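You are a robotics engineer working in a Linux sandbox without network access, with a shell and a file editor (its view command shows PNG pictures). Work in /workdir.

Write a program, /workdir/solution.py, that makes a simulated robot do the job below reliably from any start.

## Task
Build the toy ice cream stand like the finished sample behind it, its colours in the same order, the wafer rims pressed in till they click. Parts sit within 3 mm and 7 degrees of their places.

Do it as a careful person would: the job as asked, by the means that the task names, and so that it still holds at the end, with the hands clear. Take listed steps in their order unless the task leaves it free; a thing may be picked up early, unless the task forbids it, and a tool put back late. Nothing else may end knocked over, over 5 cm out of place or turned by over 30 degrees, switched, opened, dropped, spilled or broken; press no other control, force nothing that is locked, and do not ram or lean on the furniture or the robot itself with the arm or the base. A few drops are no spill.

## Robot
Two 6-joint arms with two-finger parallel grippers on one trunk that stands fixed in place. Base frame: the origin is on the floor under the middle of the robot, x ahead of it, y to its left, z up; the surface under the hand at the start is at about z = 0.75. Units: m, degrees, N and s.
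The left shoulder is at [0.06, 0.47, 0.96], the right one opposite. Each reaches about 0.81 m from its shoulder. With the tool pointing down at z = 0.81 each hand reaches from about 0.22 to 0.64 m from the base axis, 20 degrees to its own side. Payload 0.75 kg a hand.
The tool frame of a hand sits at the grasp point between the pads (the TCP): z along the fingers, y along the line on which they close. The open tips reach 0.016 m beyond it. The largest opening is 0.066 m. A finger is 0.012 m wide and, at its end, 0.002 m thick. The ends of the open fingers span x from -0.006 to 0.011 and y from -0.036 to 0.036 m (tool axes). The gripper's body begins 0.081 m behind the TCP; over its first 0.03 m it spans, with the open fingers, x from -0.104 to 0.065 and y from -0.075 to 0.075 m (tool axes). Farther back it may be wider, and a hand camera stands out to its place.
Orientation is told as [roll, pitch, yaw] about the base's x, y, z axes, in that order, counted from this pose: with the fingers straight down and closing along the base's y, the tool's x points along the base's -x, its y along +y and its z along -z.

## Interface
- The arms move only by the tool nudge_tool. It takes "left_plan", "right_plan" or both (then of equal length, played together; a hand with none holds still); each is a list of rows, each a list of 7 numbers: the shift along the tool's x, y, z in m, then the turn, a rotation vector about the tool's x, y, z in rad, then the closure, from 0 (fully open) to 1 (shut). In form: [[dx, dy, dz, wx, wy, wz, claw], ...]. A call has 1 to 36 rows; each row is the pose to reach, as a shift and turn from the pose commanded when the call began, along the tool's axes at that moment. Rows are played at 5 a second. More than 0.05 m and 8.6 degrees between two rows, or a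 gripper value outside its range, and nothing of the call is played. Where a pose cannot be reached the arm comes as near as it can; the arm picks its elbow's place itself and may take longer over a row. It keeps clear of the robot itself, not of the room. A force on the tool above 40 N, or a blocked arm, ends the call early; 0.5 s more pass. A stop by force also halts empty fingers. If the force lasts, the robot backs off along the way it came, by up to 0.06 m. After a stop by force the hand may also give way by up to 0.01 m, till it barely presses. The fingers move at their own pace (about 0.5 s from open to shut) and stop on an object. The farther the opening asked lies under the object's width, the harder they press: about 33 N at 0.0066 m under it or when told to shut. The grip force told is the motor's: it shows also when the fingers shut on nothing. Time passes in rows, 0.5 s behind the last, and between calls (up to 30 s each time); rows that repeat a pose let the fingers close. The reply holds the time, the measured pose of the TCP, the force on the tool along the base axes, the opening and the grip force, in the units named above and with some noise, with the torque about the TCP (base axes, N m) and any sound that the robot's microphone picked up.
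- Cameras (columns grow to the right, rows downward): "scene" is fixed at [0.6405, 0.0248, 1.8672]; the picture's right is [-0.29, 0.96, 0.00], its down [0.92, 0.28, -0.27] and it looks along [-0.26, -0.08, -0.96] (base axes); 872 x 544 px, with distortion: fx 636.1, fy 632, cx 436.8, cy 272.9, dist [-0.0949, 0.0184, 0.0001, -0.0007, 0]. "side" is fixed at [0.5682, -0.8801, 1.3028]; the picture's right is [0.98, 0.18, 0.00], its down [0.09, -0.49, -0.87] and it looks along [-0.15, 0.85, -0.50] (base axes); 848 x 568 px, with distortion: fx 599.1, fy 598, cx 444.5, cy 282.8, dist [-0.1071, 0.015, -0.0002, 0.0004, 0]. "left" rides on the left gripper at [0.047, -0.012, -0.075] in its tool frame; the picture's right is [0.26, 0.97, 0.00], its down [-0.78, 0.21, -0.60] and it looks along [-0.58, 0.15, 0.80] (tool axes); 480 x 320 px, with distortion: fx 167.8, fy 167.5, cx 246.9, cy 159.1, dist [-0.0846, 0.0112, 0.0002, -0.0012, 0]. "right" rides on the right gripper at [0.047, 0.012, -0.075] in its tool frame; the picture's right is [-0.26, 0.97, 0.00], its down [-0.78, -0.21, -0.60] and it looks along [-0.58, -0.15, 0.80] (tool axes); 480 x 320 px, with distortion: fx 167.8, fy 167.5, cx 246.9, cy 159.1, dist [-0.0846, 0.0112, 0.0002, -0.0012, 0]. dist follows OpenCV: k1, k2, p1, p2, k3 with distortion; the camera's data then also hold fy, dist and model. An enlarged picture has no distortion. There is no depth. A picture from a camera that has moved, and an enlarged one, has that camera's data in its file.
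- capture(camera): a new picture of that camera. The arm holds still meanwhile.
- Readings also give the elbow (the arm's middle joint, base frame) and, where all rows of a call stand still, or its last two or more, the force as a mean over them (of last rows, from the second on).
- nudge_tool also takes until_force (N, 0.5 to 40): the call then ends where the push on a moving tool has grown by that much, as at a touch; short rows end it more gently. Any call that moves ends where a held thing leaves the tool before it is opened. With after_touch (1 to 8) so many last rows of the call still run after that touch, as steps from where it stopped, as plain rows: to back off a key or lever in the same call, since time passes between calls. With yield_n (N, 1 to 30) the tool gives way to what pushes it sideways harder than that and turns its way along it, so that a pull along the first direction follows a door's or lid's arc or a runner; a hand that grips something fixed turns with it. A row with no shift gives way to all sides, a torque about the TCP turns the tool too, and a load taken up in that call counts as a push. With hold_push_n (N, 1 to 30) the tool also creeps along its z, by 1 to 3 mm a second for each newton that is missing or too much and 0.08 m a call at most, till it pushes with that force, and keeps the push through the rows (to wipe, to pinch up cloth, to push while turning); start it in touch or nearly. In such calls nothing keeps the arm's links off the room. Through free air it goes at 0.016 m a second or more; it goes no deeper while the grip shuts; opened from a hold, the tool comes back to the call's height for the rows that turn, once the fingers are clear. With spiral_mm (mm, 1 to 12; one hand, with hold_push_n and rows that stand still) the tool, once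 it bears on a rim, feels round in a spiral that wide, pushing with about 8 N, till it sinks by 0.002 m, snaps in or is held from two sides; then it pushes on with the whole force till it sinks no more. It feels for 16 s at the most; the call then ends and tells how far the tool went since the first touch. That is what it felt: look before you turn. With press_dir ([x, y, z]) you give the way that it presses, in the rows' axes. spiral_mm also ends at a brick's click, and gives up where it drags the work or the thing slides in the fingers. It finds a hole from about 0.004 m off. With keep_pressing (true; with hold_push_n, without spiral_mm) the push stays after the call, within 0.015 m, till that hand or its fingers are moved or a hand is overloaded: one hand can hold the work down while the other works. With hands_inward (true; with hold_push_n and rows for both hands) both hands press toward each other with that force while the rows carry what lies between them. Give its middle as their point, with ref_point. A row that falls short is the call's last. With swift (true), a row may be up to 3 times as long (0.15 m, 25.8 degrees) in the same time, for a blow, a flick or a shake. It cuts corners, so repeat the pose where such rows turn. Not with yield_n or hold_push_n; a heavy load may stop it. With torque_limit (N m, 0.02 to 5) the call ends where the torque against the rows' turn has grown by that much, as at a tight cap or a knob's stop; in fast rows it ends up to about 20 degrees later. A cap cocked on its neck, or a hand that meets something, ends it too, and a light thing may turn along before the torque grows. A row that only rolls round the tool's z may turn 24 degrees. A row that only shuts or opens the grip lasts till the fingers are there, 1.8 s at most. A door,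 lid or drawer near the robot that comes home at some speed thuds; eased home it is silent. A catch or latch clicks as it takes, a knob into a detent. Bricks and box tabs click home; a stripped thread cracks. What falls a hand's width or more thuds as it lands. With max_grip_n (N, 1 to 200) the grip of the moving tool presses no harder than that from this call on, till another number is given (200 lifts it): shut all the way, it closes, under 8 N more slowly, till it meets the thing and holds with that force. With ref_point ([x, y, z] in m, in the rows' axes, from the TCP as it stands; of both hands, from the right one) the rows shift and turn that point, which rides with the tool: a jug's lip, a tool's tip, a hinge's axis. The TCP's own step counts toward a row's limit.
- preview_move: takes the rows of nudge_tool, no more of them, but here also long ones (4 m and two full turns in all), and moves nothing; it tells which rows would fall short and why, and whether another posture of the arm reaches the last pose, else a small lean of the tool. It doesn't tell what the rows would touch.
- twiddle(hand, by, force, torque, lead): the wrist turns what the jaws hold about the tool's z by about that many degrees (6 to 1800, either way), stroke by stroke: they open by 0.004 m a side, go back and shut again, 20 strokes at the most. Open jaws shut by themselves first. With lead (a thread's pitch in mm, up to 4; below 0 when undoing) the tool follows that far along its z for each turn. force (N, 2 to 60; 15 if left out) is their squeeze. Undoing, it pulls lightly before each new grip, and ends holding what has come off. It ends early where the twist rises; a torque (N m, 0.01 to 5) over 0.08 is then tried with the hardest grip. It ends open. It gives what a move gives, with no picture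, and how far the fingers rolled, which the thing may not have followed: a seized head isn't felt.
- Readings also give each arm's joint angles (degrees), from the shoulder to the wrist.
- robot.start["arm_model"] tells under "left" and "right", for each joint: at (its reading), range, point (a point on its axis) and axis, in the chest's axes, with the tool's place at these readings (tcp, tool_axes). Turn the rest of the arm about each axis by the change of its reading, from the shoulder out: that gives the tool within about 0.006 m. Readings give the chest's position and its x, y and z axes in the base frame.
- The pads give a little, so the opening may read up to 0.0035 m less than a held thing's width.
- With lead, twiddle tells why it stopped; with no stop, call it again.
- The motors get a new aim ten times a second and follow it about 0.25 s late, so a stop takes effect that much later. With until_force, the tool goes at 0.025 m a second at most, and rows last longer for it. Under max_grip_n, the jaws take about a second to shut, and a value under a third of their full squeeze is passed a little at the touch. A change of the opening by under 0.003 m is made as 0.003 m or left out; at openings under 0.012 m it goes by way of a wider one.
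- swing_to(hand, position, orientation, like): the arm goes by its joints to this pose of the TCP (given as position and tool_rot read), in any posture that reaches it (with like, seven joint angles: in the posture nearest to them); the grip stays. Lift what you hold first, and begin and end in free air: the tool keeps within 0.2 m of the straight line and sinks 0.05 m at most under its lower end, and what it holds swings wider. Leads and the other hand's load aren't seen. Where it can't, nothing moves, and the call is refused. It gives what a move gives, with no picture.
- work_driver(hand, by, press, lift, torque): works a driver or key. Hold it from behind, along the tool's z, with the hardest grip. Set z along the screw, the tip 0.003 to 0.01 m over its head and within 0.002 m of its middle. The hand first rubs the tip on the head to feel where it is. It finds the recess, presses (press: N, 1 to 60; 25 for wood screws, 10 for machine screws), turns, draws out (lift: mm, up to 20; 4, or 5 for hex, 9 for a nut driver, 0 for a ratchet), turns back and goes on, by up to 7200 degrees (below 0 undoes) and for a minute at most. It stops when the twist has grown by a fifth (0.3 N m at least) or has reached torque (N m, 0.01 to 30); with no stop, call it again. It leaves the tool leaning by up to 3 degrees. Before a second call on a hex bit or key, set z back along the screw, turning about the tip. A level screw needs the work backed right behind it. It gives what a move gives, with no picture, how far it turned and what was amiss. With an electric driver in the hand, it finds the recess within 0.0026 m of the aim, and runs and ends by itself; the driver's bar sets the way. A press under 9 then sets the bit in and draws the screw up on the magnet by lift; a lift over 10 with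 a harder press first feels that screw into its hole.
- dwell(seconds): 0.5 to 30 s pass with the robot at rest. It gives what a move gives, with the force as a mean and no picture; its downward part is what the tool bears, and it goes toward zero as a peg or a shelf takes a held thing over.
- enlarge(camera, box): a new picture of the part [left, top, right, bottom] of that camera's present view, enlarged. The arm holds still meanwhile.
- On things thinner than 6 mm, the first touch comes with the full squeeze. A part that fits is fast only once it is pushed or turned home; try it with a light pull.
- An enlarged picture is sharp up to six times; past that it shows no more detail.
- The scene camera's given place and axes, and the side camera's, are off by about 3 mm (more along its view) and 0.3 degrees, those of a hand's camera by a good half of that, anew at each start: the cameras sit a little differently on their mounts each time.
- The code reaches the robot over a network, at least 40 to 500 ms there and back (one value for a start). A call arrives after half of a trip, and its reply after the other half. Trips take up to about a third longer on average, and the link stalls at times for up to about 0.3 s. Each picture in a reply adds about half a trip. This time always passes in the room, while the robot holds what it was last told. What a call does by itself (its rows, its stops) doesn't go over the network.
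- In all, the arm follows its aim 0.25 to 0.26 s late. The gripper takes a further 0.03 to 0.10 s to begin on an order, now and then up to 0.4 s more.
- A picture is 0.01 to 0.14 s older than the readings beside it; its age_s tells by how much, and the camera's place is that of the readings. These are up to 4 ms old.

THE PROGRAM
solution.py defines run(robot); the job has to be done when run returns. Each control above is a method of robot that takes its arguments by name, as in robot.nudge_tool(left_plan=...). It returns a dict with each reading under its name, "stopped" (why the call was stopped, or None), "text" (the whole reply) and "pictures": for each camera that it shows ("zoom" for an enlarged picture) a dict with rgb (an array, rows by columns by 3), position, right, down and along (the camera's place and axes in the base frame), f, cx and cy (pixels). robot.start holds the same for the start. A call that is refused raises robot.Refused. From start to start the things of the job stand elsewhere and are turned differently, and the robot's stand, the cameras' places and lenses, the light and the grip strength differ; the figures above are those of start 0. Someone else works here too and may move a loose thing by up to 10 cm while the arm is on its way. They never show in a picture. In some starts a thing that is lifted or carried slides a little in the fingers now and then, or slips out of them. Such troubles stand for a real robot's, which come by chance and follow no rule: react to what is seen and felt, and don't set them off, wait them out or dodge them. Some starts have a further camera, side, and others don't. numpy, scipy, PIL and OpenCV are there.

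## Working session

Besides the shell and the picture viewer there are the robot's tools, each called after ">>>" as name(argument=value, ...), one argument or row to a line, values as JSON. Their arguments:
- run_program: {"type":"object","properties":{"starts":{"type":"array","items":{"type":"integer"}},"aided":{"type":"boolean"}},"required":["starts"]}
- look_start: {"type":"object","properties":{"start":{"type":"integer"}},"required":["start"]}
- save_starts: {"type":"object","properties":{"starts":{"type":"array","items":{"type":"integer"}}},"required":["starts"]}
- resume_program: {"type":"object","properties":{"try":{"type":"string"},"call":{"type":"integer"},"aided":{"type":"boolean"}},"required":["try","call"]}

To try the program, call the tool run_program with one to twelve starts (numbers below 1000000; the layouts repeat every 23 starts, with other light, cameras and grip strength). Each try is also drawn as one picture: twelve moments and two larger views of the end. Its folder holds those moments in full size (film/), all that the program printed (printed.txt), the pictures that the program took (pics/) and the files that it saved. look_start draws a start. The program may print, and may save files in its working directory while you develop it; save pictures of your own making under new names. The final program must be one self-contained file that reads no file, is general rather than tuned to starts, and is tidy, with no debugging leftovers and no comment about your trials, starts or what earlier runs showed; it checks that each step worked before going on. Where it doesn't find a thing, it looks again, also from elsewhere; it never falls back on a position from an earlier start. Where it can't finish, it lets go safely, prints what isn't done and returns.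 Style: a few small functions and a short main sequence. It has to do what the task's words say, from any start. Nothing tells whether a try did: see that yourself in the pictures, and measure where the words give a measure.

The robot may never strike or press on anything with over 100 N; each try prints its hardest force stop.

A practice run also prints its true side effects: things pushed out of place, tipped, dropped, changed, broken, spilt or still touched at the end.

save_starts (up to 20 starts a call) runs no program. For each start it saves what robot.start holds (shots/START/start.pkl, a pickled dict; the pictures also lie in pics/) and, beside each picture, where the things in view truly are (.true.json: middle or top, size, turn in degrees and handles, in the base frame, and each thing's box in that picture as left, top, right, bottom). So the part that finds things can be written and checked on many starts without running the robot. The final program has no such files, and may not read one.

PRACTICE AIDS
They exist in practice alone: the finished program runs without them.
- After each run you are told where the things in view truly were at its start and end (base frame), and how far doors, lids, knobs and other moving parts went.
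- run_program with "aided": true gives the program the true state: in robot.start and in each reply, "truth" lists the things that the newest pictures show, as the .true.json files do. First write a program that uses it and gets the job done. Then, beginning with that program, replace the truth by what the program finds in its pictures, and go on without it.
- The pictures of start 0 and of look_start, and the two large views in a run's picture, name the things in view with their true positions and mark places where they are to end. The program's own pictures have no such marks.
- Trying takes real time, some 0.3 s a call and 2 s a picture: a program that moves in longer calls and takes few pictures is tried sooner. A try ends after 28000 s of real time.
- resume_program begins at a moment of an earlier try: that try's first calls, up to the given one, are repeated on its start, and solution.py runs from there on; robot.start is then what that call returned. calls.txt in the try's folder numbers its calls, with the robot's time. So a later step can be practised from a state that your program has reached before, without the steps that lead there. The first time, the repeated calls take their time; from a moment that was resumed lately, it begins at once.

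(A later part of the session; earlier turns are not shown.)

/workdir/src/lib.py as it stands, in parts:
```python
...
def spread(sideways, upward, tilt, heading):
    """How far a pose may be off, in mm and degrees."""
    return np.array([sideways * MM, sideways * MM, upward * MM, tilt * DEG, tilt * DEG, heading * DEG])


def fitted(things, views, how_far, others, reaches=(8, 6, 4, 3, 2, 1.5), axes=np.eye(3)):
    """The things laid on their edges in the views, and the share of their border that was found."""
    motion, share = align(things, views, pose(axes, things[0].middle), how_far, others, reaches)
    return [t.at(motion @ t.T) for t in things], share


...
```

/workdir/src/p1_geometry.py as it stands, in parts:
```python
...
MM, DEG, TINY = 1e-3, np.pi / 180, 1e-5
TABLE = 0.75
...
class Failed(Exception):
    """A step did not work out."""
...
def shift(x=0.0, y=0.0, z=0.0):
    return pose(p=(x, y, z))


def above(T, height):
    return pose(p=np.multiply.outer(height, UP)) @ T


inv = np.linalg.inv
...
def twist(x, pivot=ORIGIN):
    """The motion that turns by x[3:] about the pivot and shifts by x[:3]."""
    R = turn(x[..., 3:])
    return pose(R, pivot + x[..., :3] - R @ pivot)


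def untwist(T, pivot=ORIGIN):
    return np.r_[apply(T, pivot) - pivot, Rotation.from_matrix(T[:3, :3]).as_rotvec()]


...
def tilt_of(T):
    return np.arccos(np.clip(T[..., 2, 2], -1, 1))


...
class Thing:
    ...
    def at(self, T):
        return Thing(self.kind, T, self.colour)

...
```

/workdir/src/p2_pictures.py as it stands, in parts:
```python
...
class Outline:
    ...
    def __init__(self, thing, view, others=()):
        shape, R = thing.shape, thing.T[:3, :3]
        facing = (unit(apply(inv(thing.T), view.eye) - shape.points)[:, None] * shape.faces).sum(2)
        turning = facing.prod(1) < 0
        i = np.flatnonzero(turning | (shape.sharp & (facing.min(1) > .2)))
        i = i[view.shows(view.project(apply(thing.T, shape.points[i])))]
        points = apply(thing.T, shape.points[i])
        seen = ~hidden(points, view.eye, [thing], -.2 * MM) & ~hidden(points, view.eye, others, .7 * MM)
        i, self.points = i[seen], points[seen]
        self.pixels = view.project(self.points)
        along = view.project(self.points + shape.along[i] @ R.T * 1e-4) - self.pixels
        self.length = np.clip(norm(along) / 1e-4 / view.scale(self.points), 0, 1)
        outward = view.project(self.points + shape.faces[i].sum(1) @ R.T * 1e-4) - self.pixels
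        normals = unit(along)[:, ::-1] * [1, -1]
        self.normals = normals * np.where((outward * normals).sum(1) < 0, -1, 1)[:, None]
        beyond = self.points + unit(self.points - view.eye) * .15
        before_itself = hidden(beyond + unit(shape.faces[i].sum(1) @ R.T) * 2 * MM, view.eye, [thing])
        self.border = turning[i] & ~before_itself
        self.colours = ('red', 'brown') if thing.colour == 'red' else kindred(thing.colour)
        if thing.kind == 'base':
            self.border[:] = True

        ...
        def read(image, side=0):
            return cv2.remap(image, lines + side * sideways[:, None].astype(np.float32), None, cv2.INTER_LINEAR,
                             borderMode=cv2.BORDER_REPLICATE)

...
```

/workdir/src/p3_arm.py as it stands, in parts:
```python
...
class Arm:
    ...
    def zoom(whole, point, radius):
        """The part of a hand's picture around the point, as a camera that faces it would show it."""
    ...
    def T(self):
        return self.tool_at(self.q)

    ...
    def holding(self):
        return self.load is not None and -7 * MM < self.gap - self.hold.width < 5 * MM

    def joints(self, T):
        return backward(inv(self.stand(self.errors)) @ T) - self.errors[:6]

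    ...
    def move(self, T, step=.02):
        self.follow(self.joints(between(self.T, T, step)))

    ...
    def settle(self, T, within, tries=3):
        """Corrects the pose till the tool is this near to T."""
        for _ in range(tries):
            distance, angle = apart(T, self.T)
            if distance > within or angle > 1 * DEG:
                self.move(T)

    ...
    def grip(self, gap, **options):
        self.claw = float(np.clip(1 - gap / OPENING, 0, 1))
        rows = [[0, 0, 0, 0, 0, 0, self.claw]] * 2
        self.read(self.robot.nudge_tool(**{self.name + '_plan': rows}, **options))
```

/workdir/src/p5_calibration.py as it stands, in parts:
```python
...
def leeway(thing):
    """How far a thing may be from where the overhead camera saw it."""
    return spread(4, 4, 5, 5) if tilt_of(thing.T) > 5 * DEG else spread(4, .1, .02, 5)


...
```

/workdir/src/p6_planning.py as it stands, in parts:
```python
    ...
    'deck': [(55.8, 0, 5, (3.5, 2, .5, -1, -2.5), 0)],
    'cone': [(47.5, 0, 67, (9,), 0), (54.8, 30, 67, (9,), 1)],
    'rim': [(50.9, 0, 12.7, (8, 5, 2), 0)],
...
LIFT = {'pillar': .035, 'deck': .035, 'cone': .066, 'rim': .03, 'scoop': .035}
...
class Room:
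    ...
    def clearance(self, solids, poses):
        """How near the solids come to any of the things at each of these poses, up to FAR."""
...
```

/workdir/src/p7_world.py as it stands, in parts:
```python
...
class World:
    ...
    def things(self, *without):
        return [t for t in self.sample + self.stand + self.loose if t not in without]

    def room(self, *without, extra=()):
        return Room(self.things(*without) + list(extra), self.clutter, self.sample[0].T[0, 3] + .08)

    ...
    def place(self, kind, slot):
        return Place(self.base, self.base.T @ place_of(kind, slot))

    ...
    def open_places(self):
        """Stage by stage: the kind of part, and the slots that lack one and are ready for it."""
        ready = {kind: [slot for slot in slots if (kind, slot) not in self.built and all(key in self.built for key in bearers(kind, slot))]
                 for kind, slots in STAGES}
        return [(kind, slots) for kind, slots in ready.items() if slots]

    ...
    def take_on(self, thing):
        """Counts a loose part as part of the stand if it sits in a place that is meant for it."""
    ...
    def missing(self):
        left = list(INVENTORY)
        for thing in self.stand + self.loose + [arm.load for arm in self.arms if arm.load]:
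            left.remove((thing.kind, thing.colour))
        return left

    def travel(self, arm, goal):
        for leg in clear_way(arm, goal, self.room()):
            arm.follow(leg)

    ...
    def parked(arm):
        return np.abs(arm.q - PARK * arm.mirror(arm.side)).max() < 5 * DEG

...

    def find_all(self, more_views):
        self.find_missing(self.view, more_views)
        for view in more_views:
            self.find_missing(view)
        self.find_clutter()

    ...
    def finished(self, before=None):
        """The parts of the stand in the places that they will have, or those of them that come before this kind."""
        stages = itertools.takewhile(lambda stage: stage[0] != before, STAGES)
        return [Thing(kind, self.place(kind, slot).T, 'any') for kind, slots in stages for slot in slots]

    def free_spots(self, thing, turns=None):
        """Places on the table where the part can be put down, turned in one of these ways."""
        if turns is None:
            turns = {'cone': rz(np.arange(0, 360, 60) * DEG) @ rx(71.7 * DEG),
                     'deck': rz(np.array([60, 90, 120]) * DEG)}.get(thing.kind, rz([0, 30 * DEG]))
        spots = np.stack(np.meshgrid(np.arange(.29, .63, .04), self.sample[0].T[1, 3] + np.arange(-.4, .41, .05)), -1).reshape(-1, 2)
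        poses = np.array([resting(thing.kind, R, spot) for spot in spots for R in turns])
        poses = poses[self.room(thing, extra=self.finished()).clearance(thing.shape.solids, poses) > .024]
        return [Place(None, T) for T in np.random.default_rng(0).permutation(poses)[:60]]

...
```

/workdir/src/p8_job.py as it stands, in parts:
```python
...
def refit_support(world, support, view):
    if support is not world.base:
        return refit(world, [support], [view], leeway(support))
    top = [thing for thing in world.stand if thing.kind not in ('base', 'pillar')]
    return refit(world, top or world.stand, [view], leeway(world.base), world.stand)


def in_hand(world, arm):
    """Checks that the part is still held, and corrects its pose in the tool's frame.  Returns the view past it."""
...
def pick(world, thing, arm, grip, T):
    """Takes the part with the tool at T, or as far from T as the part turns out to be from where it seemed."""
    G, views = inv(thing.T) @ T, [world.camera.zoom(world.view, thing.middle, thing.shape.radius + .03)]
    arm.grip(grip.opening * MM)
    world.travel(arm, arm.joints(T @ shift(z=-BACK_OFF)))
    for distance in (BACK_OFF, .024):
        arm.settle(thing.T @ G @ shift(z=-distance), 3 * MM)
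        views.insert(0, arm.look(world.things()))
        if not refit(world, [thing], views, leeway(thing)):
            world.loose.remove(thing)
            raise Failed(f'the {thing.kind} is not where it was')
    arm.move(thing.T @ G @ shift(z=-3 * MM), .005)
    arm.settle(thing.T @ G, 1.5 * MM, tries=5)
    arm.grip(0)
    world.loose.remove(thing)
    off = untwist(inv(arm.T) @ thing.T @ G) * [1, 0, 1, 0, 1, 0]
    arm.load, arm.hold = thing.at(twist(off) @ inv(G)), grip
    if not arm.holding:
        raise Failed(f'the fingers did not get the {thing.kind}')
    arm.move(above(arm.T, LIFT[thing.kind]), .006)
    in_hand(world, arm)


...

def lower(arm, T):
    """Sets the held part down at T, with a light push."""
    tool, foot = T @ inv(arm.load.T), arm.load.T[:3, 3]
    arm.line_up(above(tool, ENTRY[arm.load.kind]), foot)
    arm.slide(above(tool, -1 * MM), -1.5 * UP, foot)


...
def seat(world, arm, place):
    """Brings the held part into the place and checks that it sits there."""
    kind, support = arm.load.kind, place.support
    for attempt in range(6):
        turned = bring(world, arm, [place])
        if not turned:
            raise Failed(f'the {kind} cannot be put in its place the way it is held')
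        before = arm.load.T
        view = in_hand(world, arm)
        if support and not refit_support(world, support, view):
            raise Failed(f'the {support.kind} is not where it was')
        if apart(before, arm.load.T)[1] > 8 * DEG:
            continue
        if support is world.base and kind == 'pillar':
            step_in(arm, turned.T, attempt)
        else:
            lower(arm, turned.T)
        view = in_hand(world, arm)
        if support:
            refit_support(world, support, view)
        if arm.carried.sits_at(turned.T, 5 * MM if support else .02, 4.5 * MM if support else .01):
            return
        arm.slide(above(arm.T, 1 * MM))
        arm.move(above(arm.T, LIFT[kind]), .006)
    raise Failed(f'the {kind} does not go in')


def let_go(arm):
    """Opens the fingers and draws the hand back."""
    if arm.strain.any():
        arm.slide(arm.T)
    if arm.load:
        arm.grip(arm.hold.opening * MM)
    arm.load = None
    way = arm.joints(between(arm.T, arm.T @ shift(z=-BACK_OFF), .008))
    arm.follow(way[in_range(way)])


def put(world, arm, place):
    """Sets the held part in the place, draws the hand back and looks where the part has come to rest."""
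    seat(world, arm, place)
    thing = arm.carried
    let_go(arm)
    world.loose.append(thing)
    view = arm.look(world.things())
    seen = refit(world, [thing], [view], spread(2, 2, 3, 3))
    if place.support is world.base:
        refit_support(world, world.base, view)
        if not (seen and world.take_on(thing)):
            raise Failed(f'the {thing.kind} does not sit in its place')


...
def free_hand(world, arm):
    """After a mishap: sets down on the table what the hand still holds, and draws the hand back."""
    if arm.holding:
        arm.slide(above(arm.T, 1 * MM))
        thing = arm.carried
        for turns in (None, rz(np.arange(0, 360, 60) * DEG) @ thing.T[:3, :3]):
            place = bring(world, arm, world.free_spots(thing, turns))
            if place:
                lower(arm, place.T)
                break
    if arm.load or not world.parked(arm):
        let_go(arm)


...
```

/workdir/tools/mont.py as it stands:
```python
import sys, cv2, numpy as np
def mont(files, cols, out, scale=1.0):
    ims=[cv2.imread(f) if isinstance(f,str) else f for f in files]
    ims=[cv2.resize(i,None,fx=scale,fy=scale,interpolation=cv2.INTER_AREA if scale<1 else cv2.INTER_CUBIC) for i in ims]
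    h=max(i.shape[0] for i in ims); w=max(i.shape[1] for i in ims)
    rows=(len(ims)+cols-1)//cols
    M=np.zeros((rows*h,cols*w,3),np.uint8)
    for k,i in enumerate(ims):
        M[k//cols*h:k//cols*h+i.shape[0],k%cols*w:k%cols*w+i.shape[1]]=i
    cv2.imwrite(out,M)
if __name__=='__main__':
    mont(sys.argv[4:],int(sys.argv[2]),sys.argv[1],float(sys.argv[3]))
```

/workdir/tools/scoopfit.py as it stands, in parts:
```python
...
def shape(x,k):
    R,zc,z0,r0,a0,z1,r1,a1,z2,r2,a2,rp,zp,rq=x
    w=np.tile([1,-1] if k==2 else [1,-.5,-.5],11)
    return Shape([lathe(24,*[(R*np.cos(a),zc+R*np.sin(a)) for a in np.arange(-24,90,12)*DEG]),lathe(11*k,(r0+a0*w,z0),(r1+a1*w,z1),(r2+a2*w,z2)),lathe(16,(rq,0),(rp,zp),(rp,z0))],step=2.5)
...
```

```bash
cd /workdir; for r in 022_start6 022_start0; do echo == $r; grep -v -E "^      #[0-9]+ at|shares|TRUE" runs/$r/log.txt | cut -c1-170 | tail -n 62; done
```

```text
== 022_start6
#86 t=166 cpu=38 PICK pillar red [ 288.1 -107.7  790. ] tilt 0 left w 23.8 lean 20 tool 20 q [-69.9  53.5  56.3   3.6  50.6   7.8]
   #93 refit pillar [-0.   0.2  0. ][-0.  -0.  -0.2] share 0.76 
   #95 refit pillar [0.2 0.2 0.1][ 0.  -0.   0.1] share 0.74 
   #100 in_hand gap 23.0/23.8 [-1.3  0.8 -1.1][-0.  -0.9 -0.1] share 1.00
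#100 PUT base [507.8 158.  754.3]
   #103 in_hand gap 23.0/23.8 [-0.4  0.1  0.5][ 0.1  0.5 -0. ] share 0.98
   #103 refit base [ 0.4 -0.8  0. ][-0.   0.  -0.1] share 0.73 
   #103 lower q [-37.9  34.7  84.1   8.3  42.1  -5.2] tool 19
   #113 in_hand gap 23.0/23.8 [ 0.1 -0.   0. ][-0.1  0.4 -0.1] share 1.00
   #113 refit base [ 0.1 -0.7  0. ][-0.  0.  0.] share 0.76 
   sits_at True [0.5 1.4 0.1][0.4 0.3 0.4]
   #117 refit pillar [ 0.3 -0.2 -0.7][-0.4 -0.1  0.5] share 1.00 
   #117 refit base [-0.4  0.9  0. ][-0.   0.   0.1] share 0.89 
   sits_at True [-1.3 -0.7 -0.6][  -0.3   -0.1 -179.2]
   #119 survey new: [] missing []
#119 t=214 cpu=40 PICK pillar red [ 355.8 -109.7  790.1] tilt 0 right w 23.8 lean 10 tool 10 q [ 55.7  33.3  93.2 -14.2  50.1  81.8]
   #124 refit pillar [0.  0.1 0. ][-0.  -0.  -0.8] share 0.87 
   #126 refit pillar [ 0. -0.  0.][-0.  -0.  -0.4] share 0.79 
   #131 in_hand gap 23.0/23.8 [-0.9  0.1  0.8][-0.  -0.2  0.1] share 0.96
#131 PUT base [507.  -58.6 754.3]
   #135 in_hand gap 23.0/23.8 [0.  0.  0.3][ 0.1  0.5 -0. ] share 1.00
   #135 refit base [-0.5  1.1  0. ][0.  0.  0.2] share 0.69 
   #135 lower q [44.3 54.1 44.9 -4.3 70.4 13.4] tool 9
   #145 in_hand gap 23.0/23.8 [0.2 0.  0. ][-0.1  0.4 -0. ] share 1.00
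   #145 refit base [-0.1 -0.6  0. ][0.  0.  0.4] share 0.57 
   sits_at True [-1.5 -0.4  0.4][-0.1  0.6 -0.1]
   #149 refit pillar [ 0.7 -0.1 -0.7][-0.3 -0.5 -0.4] share 1.00 
   #149 refit base [0. 0. 0.][ 0.  0. -0.] share 0.47 BAD
   sits_at True [ 1.1  0.3 -0.4][  0.2   0.6 179.5]
   #151 survey new: [] missing []
#151 t=258 cpu=42 PICK deck teal [304.7  65.  756.8] tilt 0 left w 55.8 lean 20 tool 20 q [-57.8  33.  105.4 -13.2  24.4  41.4]
   #155 refit deck [0.1 0.  0. ][0. 0. 0.] share 1.00 
   #157 refit deck [0.2 0.1 0. ][ 0.   0.  -0.1] share 0.99 
   #162 in_hand gap 55.3/55.8 [-0.5  0.6  0.6][ 0.5  0.1 -0.3] share 1.00
#162 PUT base [506.9  49.9 818.3]
   #167 in_hand gap 55.3/55.8 [-0.   0.   0.1][ 0.2  0.  -0. ] share 1.00
   #167 refit base [0. 0. 0.][ 0.  0. -0.] share 0.00 BAD
Trying again: the base is not where it was
   #173 lower q [-67.5  52.8  57.7  -4.   51.6  31.4] tool 20
   #185 survey new: [('deck', [287.0, -100.0, 756.0], 0)] missing []
#185 t=308 cpu=45 PICK deck teal [287.2 -99.7 755.7] tilt 0 left w 55.8 lean 30 tool 30 q [-66.1  50.9  72.1 -18.1  31.7  44.8]
   #190 refit deck [0.1 0.  0.1][-0. -0. -0.] share 0.90 
   #192 refit deck [ 0.3 -0.1  0.3][ 0.  -0.  -0.2] share 0.97 
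   #198 in_hand gap 55.3/55.8 [ 0.6  0.6 -0.5][ 0.4 -0.6  0.1] share 0.97
#198 PUT base [506.9  49.9 818.3]
   #204 in_hand gap 55.3/55.8 [0.  0.1 0. ][ 0.1 -0.  -0.1] share 0.97
   #204 refit base [0. 0. 0.][ 0.  0. -0.] share 0.00 BAD
Trying again: the base is not where it was
   #210 survey new: [('deck', [506.0, 34.0, 755.0], 0)] missing []
#210 t=345 cpu=50 PICK cone brown [432.1  71.1 762.3] tilt 71 left w 54.8 lean -80 tool 9 q [-49.5  53.5  59.5   6.9  76.1   7. ]
   #215 refit cone [0.  0.  0.9][ 0.1 -0.  -0.1] share 0.98 
   #217 refit cone [ 0.  -0.   0.4][-0.3  0.4  0.1] share 0.99 
   #225 in_hand gap 52.1/54.8 [-0.9  0.9  2.7][ 0.7 16.3  0.8] share 0.94
#225 PUT None [398.6  65.5 750.8]
   #229 in_hand gap 52.1/54.8 [-1.3  0.3  1.8][ 0.5  3.4 -0.5] share 0.83
   #229 lower q [-62.1  42.2  67.   13.5  72.  -91.9] tool 8
   #234 in_hand gap 52.1/54.8 [ 0.1 -0.  -0.1][ 0.1  0.1 -0.4] share 0.90
   sits_at True [-0.2 -0.2 -0.1][-0.4 -0.   0.3]
   #238 refit cone [-2.  -1.4  0.5][-0.2  0.   0.9] share 0.99 
   #241 survey new: [] missing []
   #278 survey new: [] missing []
Not done: [('deck', [0])]
== 022_start0
   #64 survey new: [] missing []
#64 t=101 cpu=31 PICK pillar red [568.4 -42.6 790.6] tilt 0 left w 23.8 lean -40 tool 40 q [-47.1  65.5  39.   11.4  37.5 164.1]
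   #72 refit pillar [0.1 0.3 0. ][-0.  -0.   0.2] share 1.00 
   #74 refit pillar [ 0.  -0.   0.1][-0.  -0.  -0.1] share 0.98 
   #80 in_hand gap 22.8/23.8 [ 0.1 -0.2  0.3][-0.2 -0.1 -0.2] share 0.91
#80 PUT base [459.4 122.5 754.1]
   #85 in_hand gap 22.8/23.8 [-0.1 -0.1 -0.3][ 0.2 -0.1  0.1] share 0.75
   #85 refit base [ 0.3 -0.   0. ][0. 0. 0.] share 1.00 
   #85 lower q [-55.7  41.3  79.1  46.   65.5  73.2] tool 40
   #91 in_hand gap 22.8/23.8 [-0.1 -0.  -0. ][ 0.  -0.4 -0. ] share 1.00
   #91 refit base [ 0.5 -0.9 -0. ][-0.   0.  -0.1] share 1.00 
   sits_at True [-0.1  0.3  0.7][0.1 0.3 0.2]
   #95 refit pillar [ 0.2 -0.  -0.2][0.2 0.3 0.6] share 0.79 
   #95 refit base [-0.2  0.3 -0. ][ 0.   0.  -0.2] share 0.96 
   sits_at True [-0.2  0.1  0.6][  -0.9    0.4 -179.1]
   #98 survey new: [] missing []
#98 t=177 cpu=33 PICK pillar red [ 293.  -257.1  790. ] tilt 0 right w 23.8 lean 0 tool 0 q [ 41.9  14.1 126.5   1.   41.3   8.4]
   #102 refit pillar [0.1 0.2 0. ][0.  0.  0.1] share 0.87 
   #104 refit pillar [0.  0.  0.1][ 0.  0. -0.] share 0.55 
   #110 in_hand gap 22.8/23.8 [-1.3 -0.1 -1.1][ 0.1 -0.1 -0.4] share 1.00
#110 PUT base [456.5 -94.1 754.1]
   #116 in_hand gap 22.8/23.8 [ 0.2  0.1 -0.1][-0.   0.1 -0.3] share 1.00
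   #116 refit base [-0.1  0.7  0. ][0.  0.  0.3] share 0.86 
   #116 lower q [43.1 47.4 57.8  0.8 76.9 17.9] tool 0
   #125 in_hand gap 22.8/23.8 [0.2 0.  0.3][-0.   0.9 -0.4] share 1.00
   #125 refit base [-0.2 -0.4  0. ][ 0.   0.  -0.4] share 0.59 
   sits_at True [ 0.  -0.3 -0.1][-0.2  0.7  0.9]
   #129 refit pillar [-0.1  0.5  0.2][ 0.1 -0.3 -0.5] share 1.00 
   #129 refit base [-0.4 -0.2  0. ][0.  0.  0.1] share 0.49 
   sits_at True [-0.3 -0.1  0.1][  0.4   0.3 120.3]
   #131 survey new: [] missing []
#131 t=221 cpu=35 PICK deck teal [305.7  -0.6 755.8] tilt 0 left w 55.8 lean -10 tool 10 q [ -59.6   44.3   80.1   -8.4   49.5 -132.9]
   #135 refit deck [0.  0.1 0. ][ 0. -0. -0.] share 1.00 
   #137 refit deck [0. 0. 0.][ 0.  0. -0.] share 0.00 BAD
Trying again: the deck is not where it was
   #141 survey new: [('deck', [282.0, -84.0, 755.0], 0)] missing []
#141 t=239 cpu=36 PICK deck teal [282.4 -84.2 754.8] tilt 0 left w 55.8 lean -10 tool 10 q [ -66.    56.7   54.8   -6.    61.4 -142.4]
   #146 refit deck [0.1 0.1 0.1][ 0. -0. -0.] share 0.97 
   #148 refit deck [0.  0.  0.1][ 0. -0. -0.] share 0.82 
   #156 in_hand gap 55.2/55.8 [-0.2 -0.2 -1.7][0.1 0.2 0.1] share 1.00
#156 PUT base [457.7  14.  818.1]
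   #160 in_hand gap 55.2/55.8 [-0.  -0.   0.1][-0.1 -0.1  0. ] share 1.00
   #160 refit base [ 0.  0. -0.][-0.  0.  0.] share 0.00 BAD
Trying again: the base is not where it was
   #167 survey new: [('deck', [446.0, 15.0, 756.0], 0)] missing []
   #204 survey new: [] missing []
Not done: [('deck', [0])]
```

```bash
cd /workdir && head -22 runs/022_start6/log.txt | cut -c1-200; python - <<'E'
import sys; sys.path[:0]=['/workdir/tools']
from mont import mont
import glob
mont(glob.glob('runs/022_start6/d0167_refit*')+glob.glob('runs/022_start6/d0204_refit*')+glob.glob('runs/022_start0/d0160_refit*')+glob.glob('runs/022_start6/d0149_refit_b*')+sorted(glob.glob('runs/022_start6/d007*hand*')+glob.glob('runs/022_start6/d007*refit*'))[-2:],3,'v/a.png',.62)
E
```

```text
   #64 survey new: [] missing []
      shares
      TRUE base [0.507, 0.05, 0.758] -90.0
#64 t=100 cpu=34 PICK cone brown [629.9 134.1 761.7] tilt 71 left w 54.8 lean 110 tool 39 q [-35.5  62.2  50.2  29.2  33.1 -31.8]
   #69 refit cone [-0.1 -0.   0.6][-0.2  0.1 -0.1] share 0.96 
   #72 refit cone [ 0.   0.  -0.1][-0.2  0.1 -0.1] share 0.98 
   #77 in_hand gap 51.9/54.8 [0.2 1.1 1.7][-0.2  4.7 -0.9] share 0.78
#77 PUT None [438.6 465.5 750.8]
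Trying again: the cone is not in the fingers
   #86 survey new: [('cone', [433.0, 490.0, 763.0], 72)] missing []
      shares
      TRUE base [0.507, 0.05, 0.758] -90.0
#86 t=166 cpu=38 PICK pillar red [ 288.1 -107.7  790. ] tilt 0 left w 23.8 lean 20 tool 20 q [-69.9  53.5  56.3   3.6  50.6   7.8]
   #93 refit pillar [-0.   0.2  0. ][-0.  -0.  -0.2] share 0.76 
   #95 refit pillar [0.2 0.2 0.1][ 0.  -0.   0.1] share 0.74 
   #100 in_hand gap 23.0/23.8 [-1.3  0.8 -1.1][-0.  -0.9 -0.1] share 1.00
#100 PUT base [507.8 158.  754.3]
   #103 in_hand gap 23.0/23.8 [-0.4  0.1  0.5][ 0.1  0.5 -0. ] share 0.98
   #103 refit base [ 0.4 -0.8  0. ][-0.   0.  -0.1] share 0.73 
   #103 lower q [-37.9  34.7  84.1   8.3  42.1  -5.2] tool 19
      #104 at [-3.1  1.3 23.2][ 9.8  5.5 -0.2] F [-5.4  6.1  2. ]
      #105 at [-3.   2.3 24.5][10.5  6.1 -0.1] F [-6.6  4.5  1. ]
```

View /workdir/v/a.png

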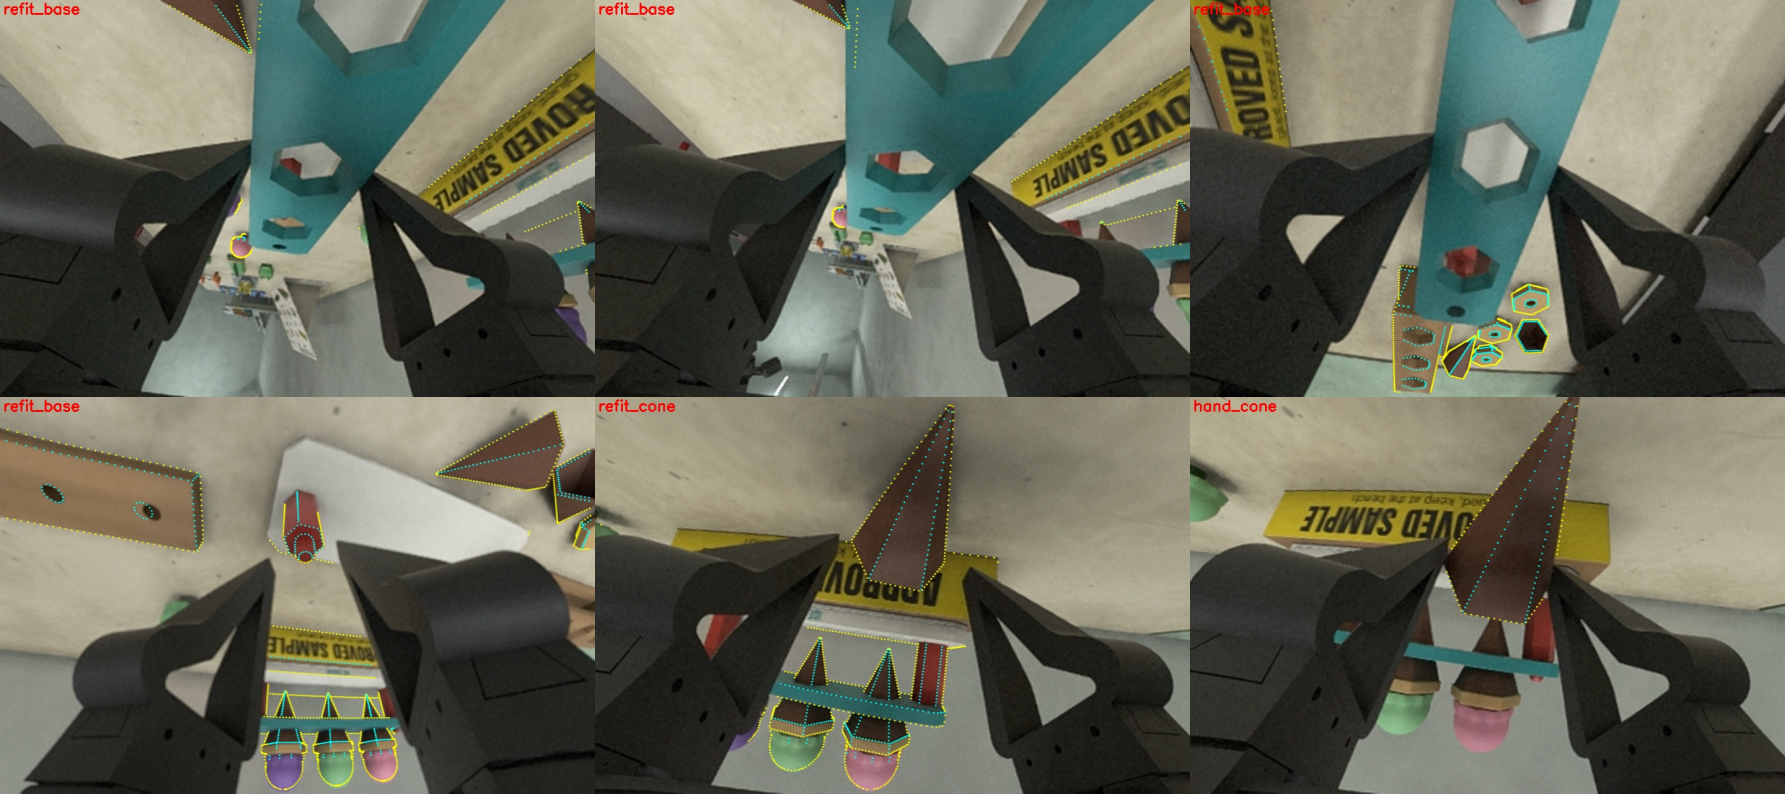

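```bash
cd /workdir && python - <<'E'
import re
def sub(p,*pairs):
    p='/workdir/'+p; s=open(p).read()
    for a,b in pairs:
        assert a in s,(p,a); s=s.replace(a,b)
    open(p,'w').write(s)
open('/workdir/tools/sub.py','w').write('''def sub(p,*pairs):
    p='/workdir/'+p; s=open(p).read()
    for a,b in pairs:
        if isinstance(a,tuple):
            i=s.index(a[0]); j=s.index(a[1],i) if a[1] else len(s); s=s[:i]+b+s[j:]
        else:
            assert a in s,(p,a); s=s.replace(a,b)
    open(p,'w').write(s)
''')
import sys; sys.path[:0]=['/workdir/tools']
from sub import sub
sub('src/p2_pictures.py',("i = np.flatnonzero(turning | (shape.sharp & (facing.min(1) > .2)))","i = np.flatnonzero(turning | (shape.sharp & (facing.min(1) > .2)) | (thing.kind == 'base'))"))
sub('src/p3_arm.py',("return self.load is not None and -7 * MM < self.gap - self.hold.width < 5 * MM","return self.load is not None and self.gap > 5 * MM"))
sub('src/p5_calibration.py',("    return spread(4, 4, 5, 5) if tilt_of(thing.T) > 5 * DEG else spread(4, .1, .02, 5)",
"    flat = tilt_of(thing.T) < 3 * DEG and thing.T[2, 3] < TABLE + 3 * MM\n    return spread(4, .1, .02, 5) if flat else spread(4, 4, 5, 5)"))
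sub('src/p6_planning.py',("[(47.5, 0, 67, (9,), 0), (54.8, 30, 67, (9,), 1)]","[(47.5, 0, 69, (10,), 0), (54.8, 30, 69, (10,), 2.5)]"))
sub('src/p7_world.py',("        poses = poses[self.room(thing, extra=self.finished()).clearance(thing.shape.solids, poses) > .024]\n",
"        free = self.room(thing, extra=self.finished()).clearance(thing.shape.solids, poses)\n        poses = poses[free >= np.clip(np.sort(free)[-30], .005, .024)]\n"),
("    def find_all(self, more_views):\n",'''    def find_in_place(self):
        """Looks for missing parts where they belong."""
        for kind, slots in self.open_places():
            for slot in slots:
                guess = Thing(kind, self.place(kind, slot).T, self.flavours[slot] if kind == 'scoop' else None)
                if (kind, guess.colour) in self.missing():
                    view = self.camera.zoom(self.view, guess.middle, guess.shape.radius + .03)
                    found, share = fitted([guess], [view], spread(3, 1, 2, 3), self.things())
                    self.loose += found * bool(share > .55)

    def find_all(self, more_views):
        self.find_in_place()
'''))
sub('src/p8_job.py',(("    arm.move(thing.T @ G @ shift(z=-3 * MM), .005)","    arm.move(above(arm.T, LIFT[thing.kind]), .006)"),'''    if world.take_on(thing):
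        return let_go(arm)
    arm.move(thing.T @ G @ shift(z=-3 * MM), .005)
    arm.settle(thing.T @ G, 1.5 * MM, tries=5)
    arm.grip(0)
    if not -7 * MM < arm.gap - grip.width < 5 * MM:
        arm.grip(grip.opening * MM)
        raise Failed(f'the fingers did not get the {thing.kind}')
    world.loose.remove(thing)
    off = untwist(inv(arm.T) @ thing.T @ G) * [1, 0, 1, 0, 1, 0]
    arm.load, arm.hold = thing.at(twist(off) @ inv(G)), grip
'''),
("""                    put(world, arm, place)
""","""                    if arm.load:
                        put(world, arm, place)
"""),
("""        view = in_hand(world, arm)
        if support and not refit_support(world, support, view):
            raise Failed(f'the {support.kind} is not where it was')
""","""        sight(world, arm, support)
"""),
("def lower(arm, T):",'''def sight(world, arm, support):
    """Looks at the held part and at what it is to go on; from aside, if the part itself hides that."""
    hover, view = arm.T, in_hand(world, arm)
    if support is None or refit_support(world, support, view):
        return
    world.travel(arm, arm.joints(shift(-.07, 0, .02) @ hover))
    if not refit_support(world, support, in_hand(world, arm)):
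        raise Failed(f'the {support.kind} is not where it was')
    world.travel(arm, arm.joints(hover))


def lower(arm, T):'''),
("    if arm.load or not world.parked(arm):\n","    if arm.load or not world.parked(arm):\n"))
E
grep -n "leeway" src/p*.py; python tools/build.py x dev/hooks.py
```

```text
src/p5_calibration.py:28:def leeway(thing):
src/p5_calibration.py:36:    spreads = [camera.SPREAD for camera in cameras] + [leeway(body[0]) for body in bodies]
src/p8_job.py:22:        return refit(world, [support], [view], leeway(support))
src/p8_job.py:24:    return refit(world, top or world.stand, [view], leeway(world.base), world.stand)
src/p8_job.py:52:        if not refit(world, [thing], views, leeway(thing)):
```

>>> run_program(
  starts=[0,1,2,6],
  aided=true,
)

```text
start 0: the program ran to its end; ended at 1359 s after 801 calls; force stops 0; side effects: none; picture: runs/023_start0/film.png
truly, at the start (base frame, m): stand base middle [0.456, 0.017, 0.758], turned -91.0 degrees; cone deck middle [0.304, 0.002, 0.755], turned -100.0 degrees; stand pillar middle [0.29, -0.254, 0.79], turned -143.0 degrees; stand pillar middle [0.566, -0.04, 0.79], turned 23.0 degrees; wafer cone middle [0.455, 0.173, 0.762], turned -136.0 degrees; ice cream scoop middle [0.624, -0.232, 0.776], turned 83.0 degrees; wafer cone middle [0.317, 0.335, 0.762], turned -141.0 degrees; ice cream scoop middle [0.385, -0.234, 0.776], turned 8.0 degrees; wafer cone middle [0.417, 0.389, 0.762], turned -21.0 degrees; ice cream scoop middle [0.598, -0.411, 0.776], turned -85.0 degrees; wafer rim middle [0.376, 0.404, 0.758], turned -98.0 degrees; wafer rim middle [0.381, 0.318, 0.758], turned -85.0 degrees; wafer rim middle [0.348, 0.232, 0.758], turned -69.0 degrees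; wooden cone stand middle [0.491, 0.316, 0.783], turned -91.0 degrees; peg board middle [0.487, -0.3, 0.759], turned -90.0 degrees
truly, at the end (base frame, m): stand base middle [0.456, 0.017, 0.758], turned -91.0 degrees; cone deck middle [0.456, 0.017, 0.823], turned -91.0 degrees; stand pillar middle [0.454, -0.091, 0.794], turned -151.0 degrees; stand pillar middle [0.458, 0.125, 0.794], turned -31.0 degrees; wafer cone middle [0.454, -0.051, 0.811], turned -31.0 degrees; ice cream scoop middle [0.624, -0.232, 0.776], turned 83.0 degrees; wafer cone middle [0.456, 0.017, 0.811], turned -91.0 degrees; ice cream scoop middle [0.456, 0.017, 0.867], turned -47.0 degrees; wafer cone middle [0.418, 0.389, 0.762], turned -22.0 degrees; ice cream scoop middle [0.454, -0.05, 0.867], turned -53.0 degrees; wafer rim middle [0.454, -0.051, 0.846], turned 149.0 degrees; wafer rim middle [0.288, 0.301, 0.758], turned -90.0 degrees; wafer rim middle [0.456, 0.017, 0.846], turned -30.0 degrees; crocodile tail middle [0.274, -0.65, 0.77], turned -94.0 degrees; crocodile back middle [0.377, -0.64, 0.768], turned -88.0 degrees; end cap middle [0.408, 0.735, 0.76], turned -90.0 degrees
Trying again: the pillar does not sit in its place
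Trying again: the base is not where it was
Trying again: the cone does not sit in its place
Trying again: the cone does not sit in the fingers as it should
Trying again: the cone does not sit in its place
Trying again: the cone does not sit in the fingers as it should
Trying again: the cone does not sit in its place
Not done: [('cone', [-1])]
END calls 801 clock 1358.8 cpu 136

start 1: the program ran to its end; ended at 948 s after 569 calls; force stops 0; side effects: none; picture: runs/023_start1/film.png
truly, at the start (base frame, m): stand base middle [0.507, 0.05, 0.758], turned -90.0 degrees; cone deck middle [0.371, 0.115, 0.755], turned -72.0 degrees; stand pillar middle [0.457, -0.188, 0.79], turned 106.0 degrees; stand pillar middle [0.613, -0.309, 0.79], turned 63.0 degrees; wafer cone middle [0.335, 0.372, 0.767], turned -31.0 degrees; ice cream scoop middle [0.314, -0.137, 0.776], turned 117.0 degrees; wafer cone middle [0.348, 0.166, 0.772], turned -65.0 degrees; ice cream scoop middle [0.635, -0.065, 0.776], turned 22.0 degrees; wafer cone middle [0.552, 0.302, 0.779], turned 84.0 degrees; ice cream scoop middle [0.617, 0.107, 0.776], turned -142.0 degrees; wafer rim middle [0.397, 0.394, 0.758], turned -125.0 degrees; wafer rim middle [0.35, 0.317, 0.758], turned -115.0 degrees; wafer rim middle [0.521, 0.317, 0.759], turned -84.0 degrees; wooden cone stand middle [0.647, 0.375, 0.783], turned -103.0 degrees; peg board middle [0.537, -0.25, 0.759], turned -90.0 degrees
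truly, at the end (base frame, m): stand base middle [0.413, 0.199, 0.758], turned 155.0 degrees; cone deck middle [0.255, 0.262, 0.755], turned -128.0 degrees; stand pillar middle [0.571, 0.45, 0.79], turned -119.0 degrees; stand pillar middle [0.315, 0.245, 0.794], turned -85.0 degrees; wafer cone middle [0.333, 0.451, 0.762], turned 29.0 degrees; ice cream scoop middle [0.314, -0.137, 0.776], turned 117.0 degrees; wafer cone middle [0.492, 0.452, 0.762], turned -150.0 degrees; ice cream scoop middle [0.293, 0.005, 0.776], turned 106.0 degrees; wafer cone middle [0.552, 0.302, 0.779], turned 84.0 degrees; ice cream scoop middle [0.411, -0.099, 0.776], turned 168.0 degrees; wafer rim middle [0.415, 0.41, 0.758], turned -117.0 degrees; wafer rim middle [0.37, 0.003, 0.758], turned -149.0 degrees; wafer rim middle [0.521, 0.317, 0.759], turned -84.0 degrees; crocodile tail middle [0.324, -0.6, 0.77], turned -94.0 degrees; crocodile back middle [0.427, -0.59, 0.768], turned -88.0 degrees; wheel axle middle [0.307, -0.79, 0.772], turned -86.0 degrees
Trying again: the pillar does not sit in its place
Trying again: the pillar is not where it was
Trying again: the pillar is not where it was
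Trying again: the pillar is not where it was
Trying again: the pillar is not where it was
Trying again: the pillar does not sit in its place
Trying again: the base is not where it was
Not done: [('deck', [0])]
END calls 569 clock 947.3 cpu 100

start 2: the program ran to its end; ended at 1487 s after 995 calls; force stops 0; side effects: none; picture: runs/023_start2/film.png
truly, at the start (base frame, m): stand base middle [0.527, -0.072, 0.758], turned -81.0 degrees; cone deck middle [0.322, -0.121, 0.755], turned -66.0 degrees; stand pillar middle [0.709, -0.233, 0.79], turned 97.0 degrees; stand pillar middle [0.438, -0.272, 0.79], turned 161.0 degrees; wafer cone middle [0.335, 0.219, 0.762], turned 5.0 degrees; ice cream scoop middle [0.617, -0.316, 0.776], turned -10.0 degrees; wafer cone middle [0.385, -0.038, 0.762], turned -175.0 degrees; ice cream scoop middle [0.292, -0.385, 0.776], turned 99.0 degrees; wafer cone middle [0.522, 0.18, 0.762], turned 31.0 degrees; ice cream scoop middle [0.64, -0.445, 0.776], turned -110.0 degrees; wafer rim middle [0.394, 0.343, 0.758], turned -90.0 degrees; wafer rim middle [0.504, 0.285, 0.758], turned -104.0 degrees; wafer rim middle [0.486, 0.155, 0.758], turned -71.0 degrees; wooden cone stand middle [0.598, 0.238, 0.783], turned -91.0 degrees; peg board middle [0.537, -0.35, 0.759], turned -90.0 degrees
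truly, at the end (base frame, m): stand base middle [0.517, -0.063, 0.758], turned -78.0 degrees; cone deck middle [0.322, -0.121, 0.755], turned -66.0 degrees; stand pillar middle [0.292, -0.247, 0.79], turned 120.0 degrees; stand pillar middle [0.495, 0.043, 0.794], turned 102.0 degrees; wafer cone middle [0.335, 0.219, 0.762], turned 5.0 degrees; ice cream scoop middle [0.617, -0.316, 0.776], turned -10.0 degrees; wafer cone middle [0.385, -0.038, 0.762], turned -175.0 degrees; ice cream scoop middle [0.292, -0.385, 0.776], turned 99.0 degrees; wafer cone middle [0.522, 0.18, 0.762], turned 31.0 degrees; ice cream scoop middle [0.64, -0.445, 0.776], turned -110.0 degrees; wafer rim middle [0.394, 0.343, 0.758], turned -90.0 degrees; wafer rim middle [0.504, 0.285, 0.758], turned -104.0 degrees; wafer rim middle [0.486, 0.155, 0.758], turned -71.0 degrees; crocodile tail middle [0.324, -0.7, 0.77], turned -94.0 degrees; crocodile back middle [0.427, -0.69, 0.768], turned -88.0 degrees; end cap middle [0.458, 0.685, 0.76], turned -90.0 degrees
Trying again: the pillar does not sit in its place
Trying again: the pillar does not sit in its place
Trying again: the pillar does not sit in its place
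Trying again: the pillar does not sit in its place
Trying again: the pillar does not go in
Trying again: the pillar is not where it was
Trying again: the pillar does not sit in its place
Not done: [('pillar', [-1, 1])]
END calls 995 clock 1486.9 cpu 83

start 6: the program ran to its end; ended at 937 s after 601 calls; force stops 0; side effects: none; picture: runs/023_start6/film.png
truly, at the start (base frame, m): stand base middle [0.507, 0.05, 0.758], turned -90.0 degrees; cone deck middle [0.304, 0.064, 0.755], turned -79.0 degrees; stand pillar middle [0.356, -0.11, 0.79], turned 100.0 degrees; stand pillar middle [0.289, -0.109, 0.79], turned 167.0 degrees; wafer cone middle [0.423, 0.188, 0.762], turned -65.0 degrees; ice cream scoop middle [0.448, -0.339, 0.776], turned 96.0 degrees; wafer cone middle [0.629, 0.134, 0.762], turned 75.0 degrees; ice cream scoop middle [0.671, -0.165, 0.776], turned 54.0 degrees; wafer cone middle [0.432, 0.07, 0.762], turned -171.0 degrees; ice cream scoop middle [0.425, -0.153, 0.776], turned 109.0 degrees; wafer rim middle [0.329, 0.389, 0.758], turned -104.0 degrees; wafer rim middle [0.332, 0.286, 0.758], turned -88.0 degrees; wafer rim middle [0.427, 0.265, 0.758], turned -70.0 degrees; wooden cone stand middle [0.537, 0.35, 0.783], turned -90.0 degrees; peg board middle [0.537, -0.25, 0.759], turned -90.0 degrees
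truly, at the end (base frame, m): stand base middle [0.506, 0.049, 0.758], turned -90.0 degrees; cone deck middle [0.507, 0.049, 0.823], turned -90.0 degrees; stand pillar middle [0.506, -0.059, 0.794], turned 90.0 degrees; stand pillar middle [0.506, 0.157, 0.794], turned 150.0 degrees; wafer cone middle [0.507, 0.117, 0.811], turned -90.0 degrees; ice cream scoop middle [0.507, 0.118, 0.867], turned 174.0 degrees; wafer cone middle [0.507, 0.049, 0.811], turned 30.0 degrees; ice cream scoop middle [0.507, 0.05, 0.867], turned 36.0 degrees; wafer cone middle [0.507, -0.019, 0.811], turned -30.0 degrees; ice cream scoop middle [0.507, -0.018, 0.867], turned 9.0 degrees; wafer rim middle [0.507, 0.049, 0.846], turned 30.0 degrees; wafer rim middle [0.507, -0.019, 0.846], turned 150.0 degrees; wafer rim middle [0.507, 0.117, 0.846], turned 150.0 degrees; crocodile tail middle [0.324, -0.6, 0.77], turned -94.0 degrees; crocodile back middle [0.427, -0.59, 0.768], turned -88.0 degrees; wheel axle middle [0.307, -0.79, 0.772], turned -86.0 degrees
Trying again: the pillar does not go in
Not done: []
END calls 601 clock 936.5 cpu 84
```

```bash
cd /workdir; cat > tools/lg.sh <<'E'
#!/bin/bash
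# lg.sh RUNGLOB : brief log
for r in /workdir/runs/$1*; do echo "== $r"; grep -E "PICK|PUT|PRESS|Trying|BAD|False|heard|stopp|survey new: \[\(|missing \[\(|Error" $r/log.txt | sed -E 's/ cpu=[0-9]+//; s/ q \[.*//; s/ t=[0-9]+//; s/ +/ /g' | cut -c1-130; grep TRUE $r/log.txt | tail -1; done
E
chmod +x tools/lg.sh
```

```text
(no output)
```

```bash
cd /workdir; tools/lg.sh 023_start2 | head -40; grep -v -E "^      #[0-9]+ at|shares" runs/023_start2/log.txt | cut -c1-170 | sed -n 3,40p
```

```text
== /workdir/runs/023_start2
#64 PICK pillar red [ 706.7 -229.8 789.6] tilt 0 right w 23.8 lean 40 tool 40
#78 PUT base [509.2 36.2 746.9]
 sits_at False [ 6.1 3.6 16. ][-5.9 11.1 0.3]
 sits_at False [ 6.4 3.2 17. ][-5.2 10.9 0.5]
 sits_at False [ 4.8 7.7 17.1][-2.9 1.1 0.2]
 sits_at False [ 6.6 4. 17.3][ 0. 3.6 -0. ]
 sits_at False [ 4.2 7.7 17.1][-3. 1.1 0.3]
 sits_at False [ 6. 4.5 17.5][0.2 3.9 0. ]
Trying again: the pillar does not go in
 #170 survey new: [('pillar', [373.0, -444.0, 789.0], 0)] missing []
#170 PICK pillar red [ 373. -444.3 789.3] tilt 0 right w 23.8 lean -30 tool 30
 #176 refit pillar [ 0. -0. 0.][0. 0. 0.] share 0.33 BAD
Trying again: the pillar is not where it was
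 #182 survey new: [('pillar', [373.0, -444.0, 789.0], 0)] missing []
#182 PICK pillar red [ 435.9 -269.5 788.9] tilt 0 right w 23.8 lean -30 tool 30
#195 PUT base [509.1 37.1 746.9]
 sits_at False [ 0.3 0.3 17.9][ 4.3 -2. 0. ]
 sits_at False [-2.4 -0.9 17.5][ 0.6 -4.3 0.2]
 sits_at False [-0.6 0.4 6.4][-1.1 0.7 0.2]
 sits_at False [-1.2 -0.4 6.1][-0.3 -0.1 -0.1]
 sits_at False [-0.7 -0.3 6. ][-0.4 0.6 0.3]
 sits_at False [-1.1 0.6 18. ][ 1.5 -5. 0.1]
Trying again: the pillar does not go in
 #292 survey new: [('pillar', [373.0, -346.0, 790.0], 0)] missing []
#292 PICK pillar red [ 373. -345.6 789.8] tilt 0 right w 23.8 lean 30 tool 30
#303 PUT base [504.6 34.7 746.9]
 sits_at False [-1.7 -2.3 16.8][ 2.7 -1.1 0.6]
 sits_at False [-3.3 -0.6 16.5][ 1.5 -4.2 -0.2]
 sits_at False [-3.2 0. 16.9][ 4.7 -2. 0.2]
 sits_at False [-1.9 -0.6 16.7][ 1.6 -4.6 0.1]
 sits_at False [-3.6 -2. 16.7][ 4.4 -2. 0.1]
 sits_at False [-3.3 -0.8 16.5][ 1.4 -4.6 -0.1]
Trying again: the pillar does not go in
 #399 survey new: [('pillar', [369.0, 51.0, 789.0], 0)] missing []
#399 PICK pillar red [369.3 51. 789.1] tilt 0 left w 23.8 lean -20 tool 20
#412 PUT base [505.2 35.2 747. ]
 sits_at False [ 0.6 -5.5 15.9][2.5 2.1 0.1]
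 sits_at False [-1.4 4.4 16. ][-4.2 -3.3 0.4]
 sits_at False [ 9.4 -5.5 17.3][ 2.1 -0.4 -0. ]
#64 t=102 cpu=35 PICK pillar red [ 706.7 -229.8  789.6] tilt 0 right w 23.8 lean 40 tool 40 q [ 17.8  58.5  52.3  19.7  33.  -37.2]
   #68 refit pillar [-0.1  0.4 -0. ][-0.  -0.   0.4] share 0.83 
   #72 refit pillar [-0.   0.1  0. ][-0. -0. -0.] share 0.84 
   #78 in_hand gap 22.8/23.8 [-0.3  0.8  1.4][-0.2 -0.7 -0.2] share 0.94
#78 PUT base [509.2  36.2 746.9]
   #85 in_hand gap 22.8/23.8 [ 0.3  0.1 -0.2][-0.7  0.3 -0.6] share 1.00
   #85 refit base [4.7 5.3 0. ][ 0.  -0.   0.3] share 0.78 
   #85 lower q [ 51.8  51.5  58.9 -18.9  31.2  22.2] tool 40
   #93 in_hand gap 22.8/23.8 [-0.5  0.  -0.3][0.3 9.7 0.1] share 0.93
   #93 refit base [0.6 0.7 0. ][ 0.  -0.  -0.1] share 0.78 
   sits_at False [ 6.1  3.6 16. ][-5.9 11.1  0.3]
   #98 in_hand gap 22.8/23.8 [-0.4 -0.1  0.4][-0.2 -0.1 -0.2] share 0.94
   #98 refit base [ 0.7 -0.   0. ][ 0. -0. -0.] share 0.68 
   #98 lower q [ 52.5  50.7  66.8 -38.7  16.8  41.9] tool 49
   #106 in_hand gap 22.8/23.8 [ 0.   0.  -0.3][-0.4  9.1  0.2] share 0.96
   #106 refit base [1.2 1.  0. ][ 0.  -0.  -0.2] share 0.72 
   sits_at False [ 6.4  3.2 17. ][-5.2 10.9  0.5]
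   #110 in_hand gap 22.8/23.8 [-0.  -0.   0.3][-0.1 -0.2 -0.1] share 0.94
   #110 refit base [0.5 0.6 0. ][ 0. -0.  0.] share 0.62 
   #110 lower q [ 53.4  50.6  72.9 -92.6  12.6  96.3] tool 58
   #117 in_hand gap 22.8/23.8 [-0.1  0.  -0. ][0.  0.4 0. ] share 0.91
   #117 refit base [ 1.2 -0.   0. ][ 0.  -0.  -0.1] share 0.59 
   sits_at False [ 4.8  7.7 17.1][-2.9  1.1  0.2]
   #121 in_hand gap 22.8/23.8 [ 1.6 -0.   1.3][ 0.  -0.8  0.1] share 0.91
   #121 refit base [-2.  -0.3 -0. ][-0.   0.   0.1] share 0.73 
   #121 lower q [ 53.1  50.7  72.  -90.8  12.1  94.3] tool 58
   #129 in_hand gap 22.8/23.8 [ 0.  0. -0.][0.4 0.6 0.3] share 0.91
   #129 refit base [1.2 0.9 0. ][ 0.  -0.  -0.1] share 0.63 
   sits_at False [ 6.6  4.  17.3][ 0.   3.6 -0. ]
   #133 in_hand gap 22.8/23.8 [0.1 0.  0. ][-0.  -0.8 -0.2] share 0.94
   #133 refit base [-0.9 -0.7 -0. ][-0.   0.   0.1] share 0.71 
   #133 lower q [ 53.3  50.1  72.8 -92.7  12.   95.8] tool 58
   #141 in_hand gap 22.8/23.8 [-0.   0.  -0.1][0.  0.4 0.1] share 0.91
   #141 refit base [1.  0.1 0. ][ 0.  -0.  -0.1] share 0.62 
   sits_at False [ 4.2  7.7 17.1][-3.   1.1  0.3]
   #145 in_hand gap 22.8/23.8 [-0.1  0.   0.1][-0.2 -0.4 -0.2] share 0.90
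   #145 refit base [-1.1 -0.3 -0. ][-0.   0.   0.3] share 0.69 
   #145 lower q [ 53.1  50.3  72.6 -91.   11.7  93.9] tool 58
```

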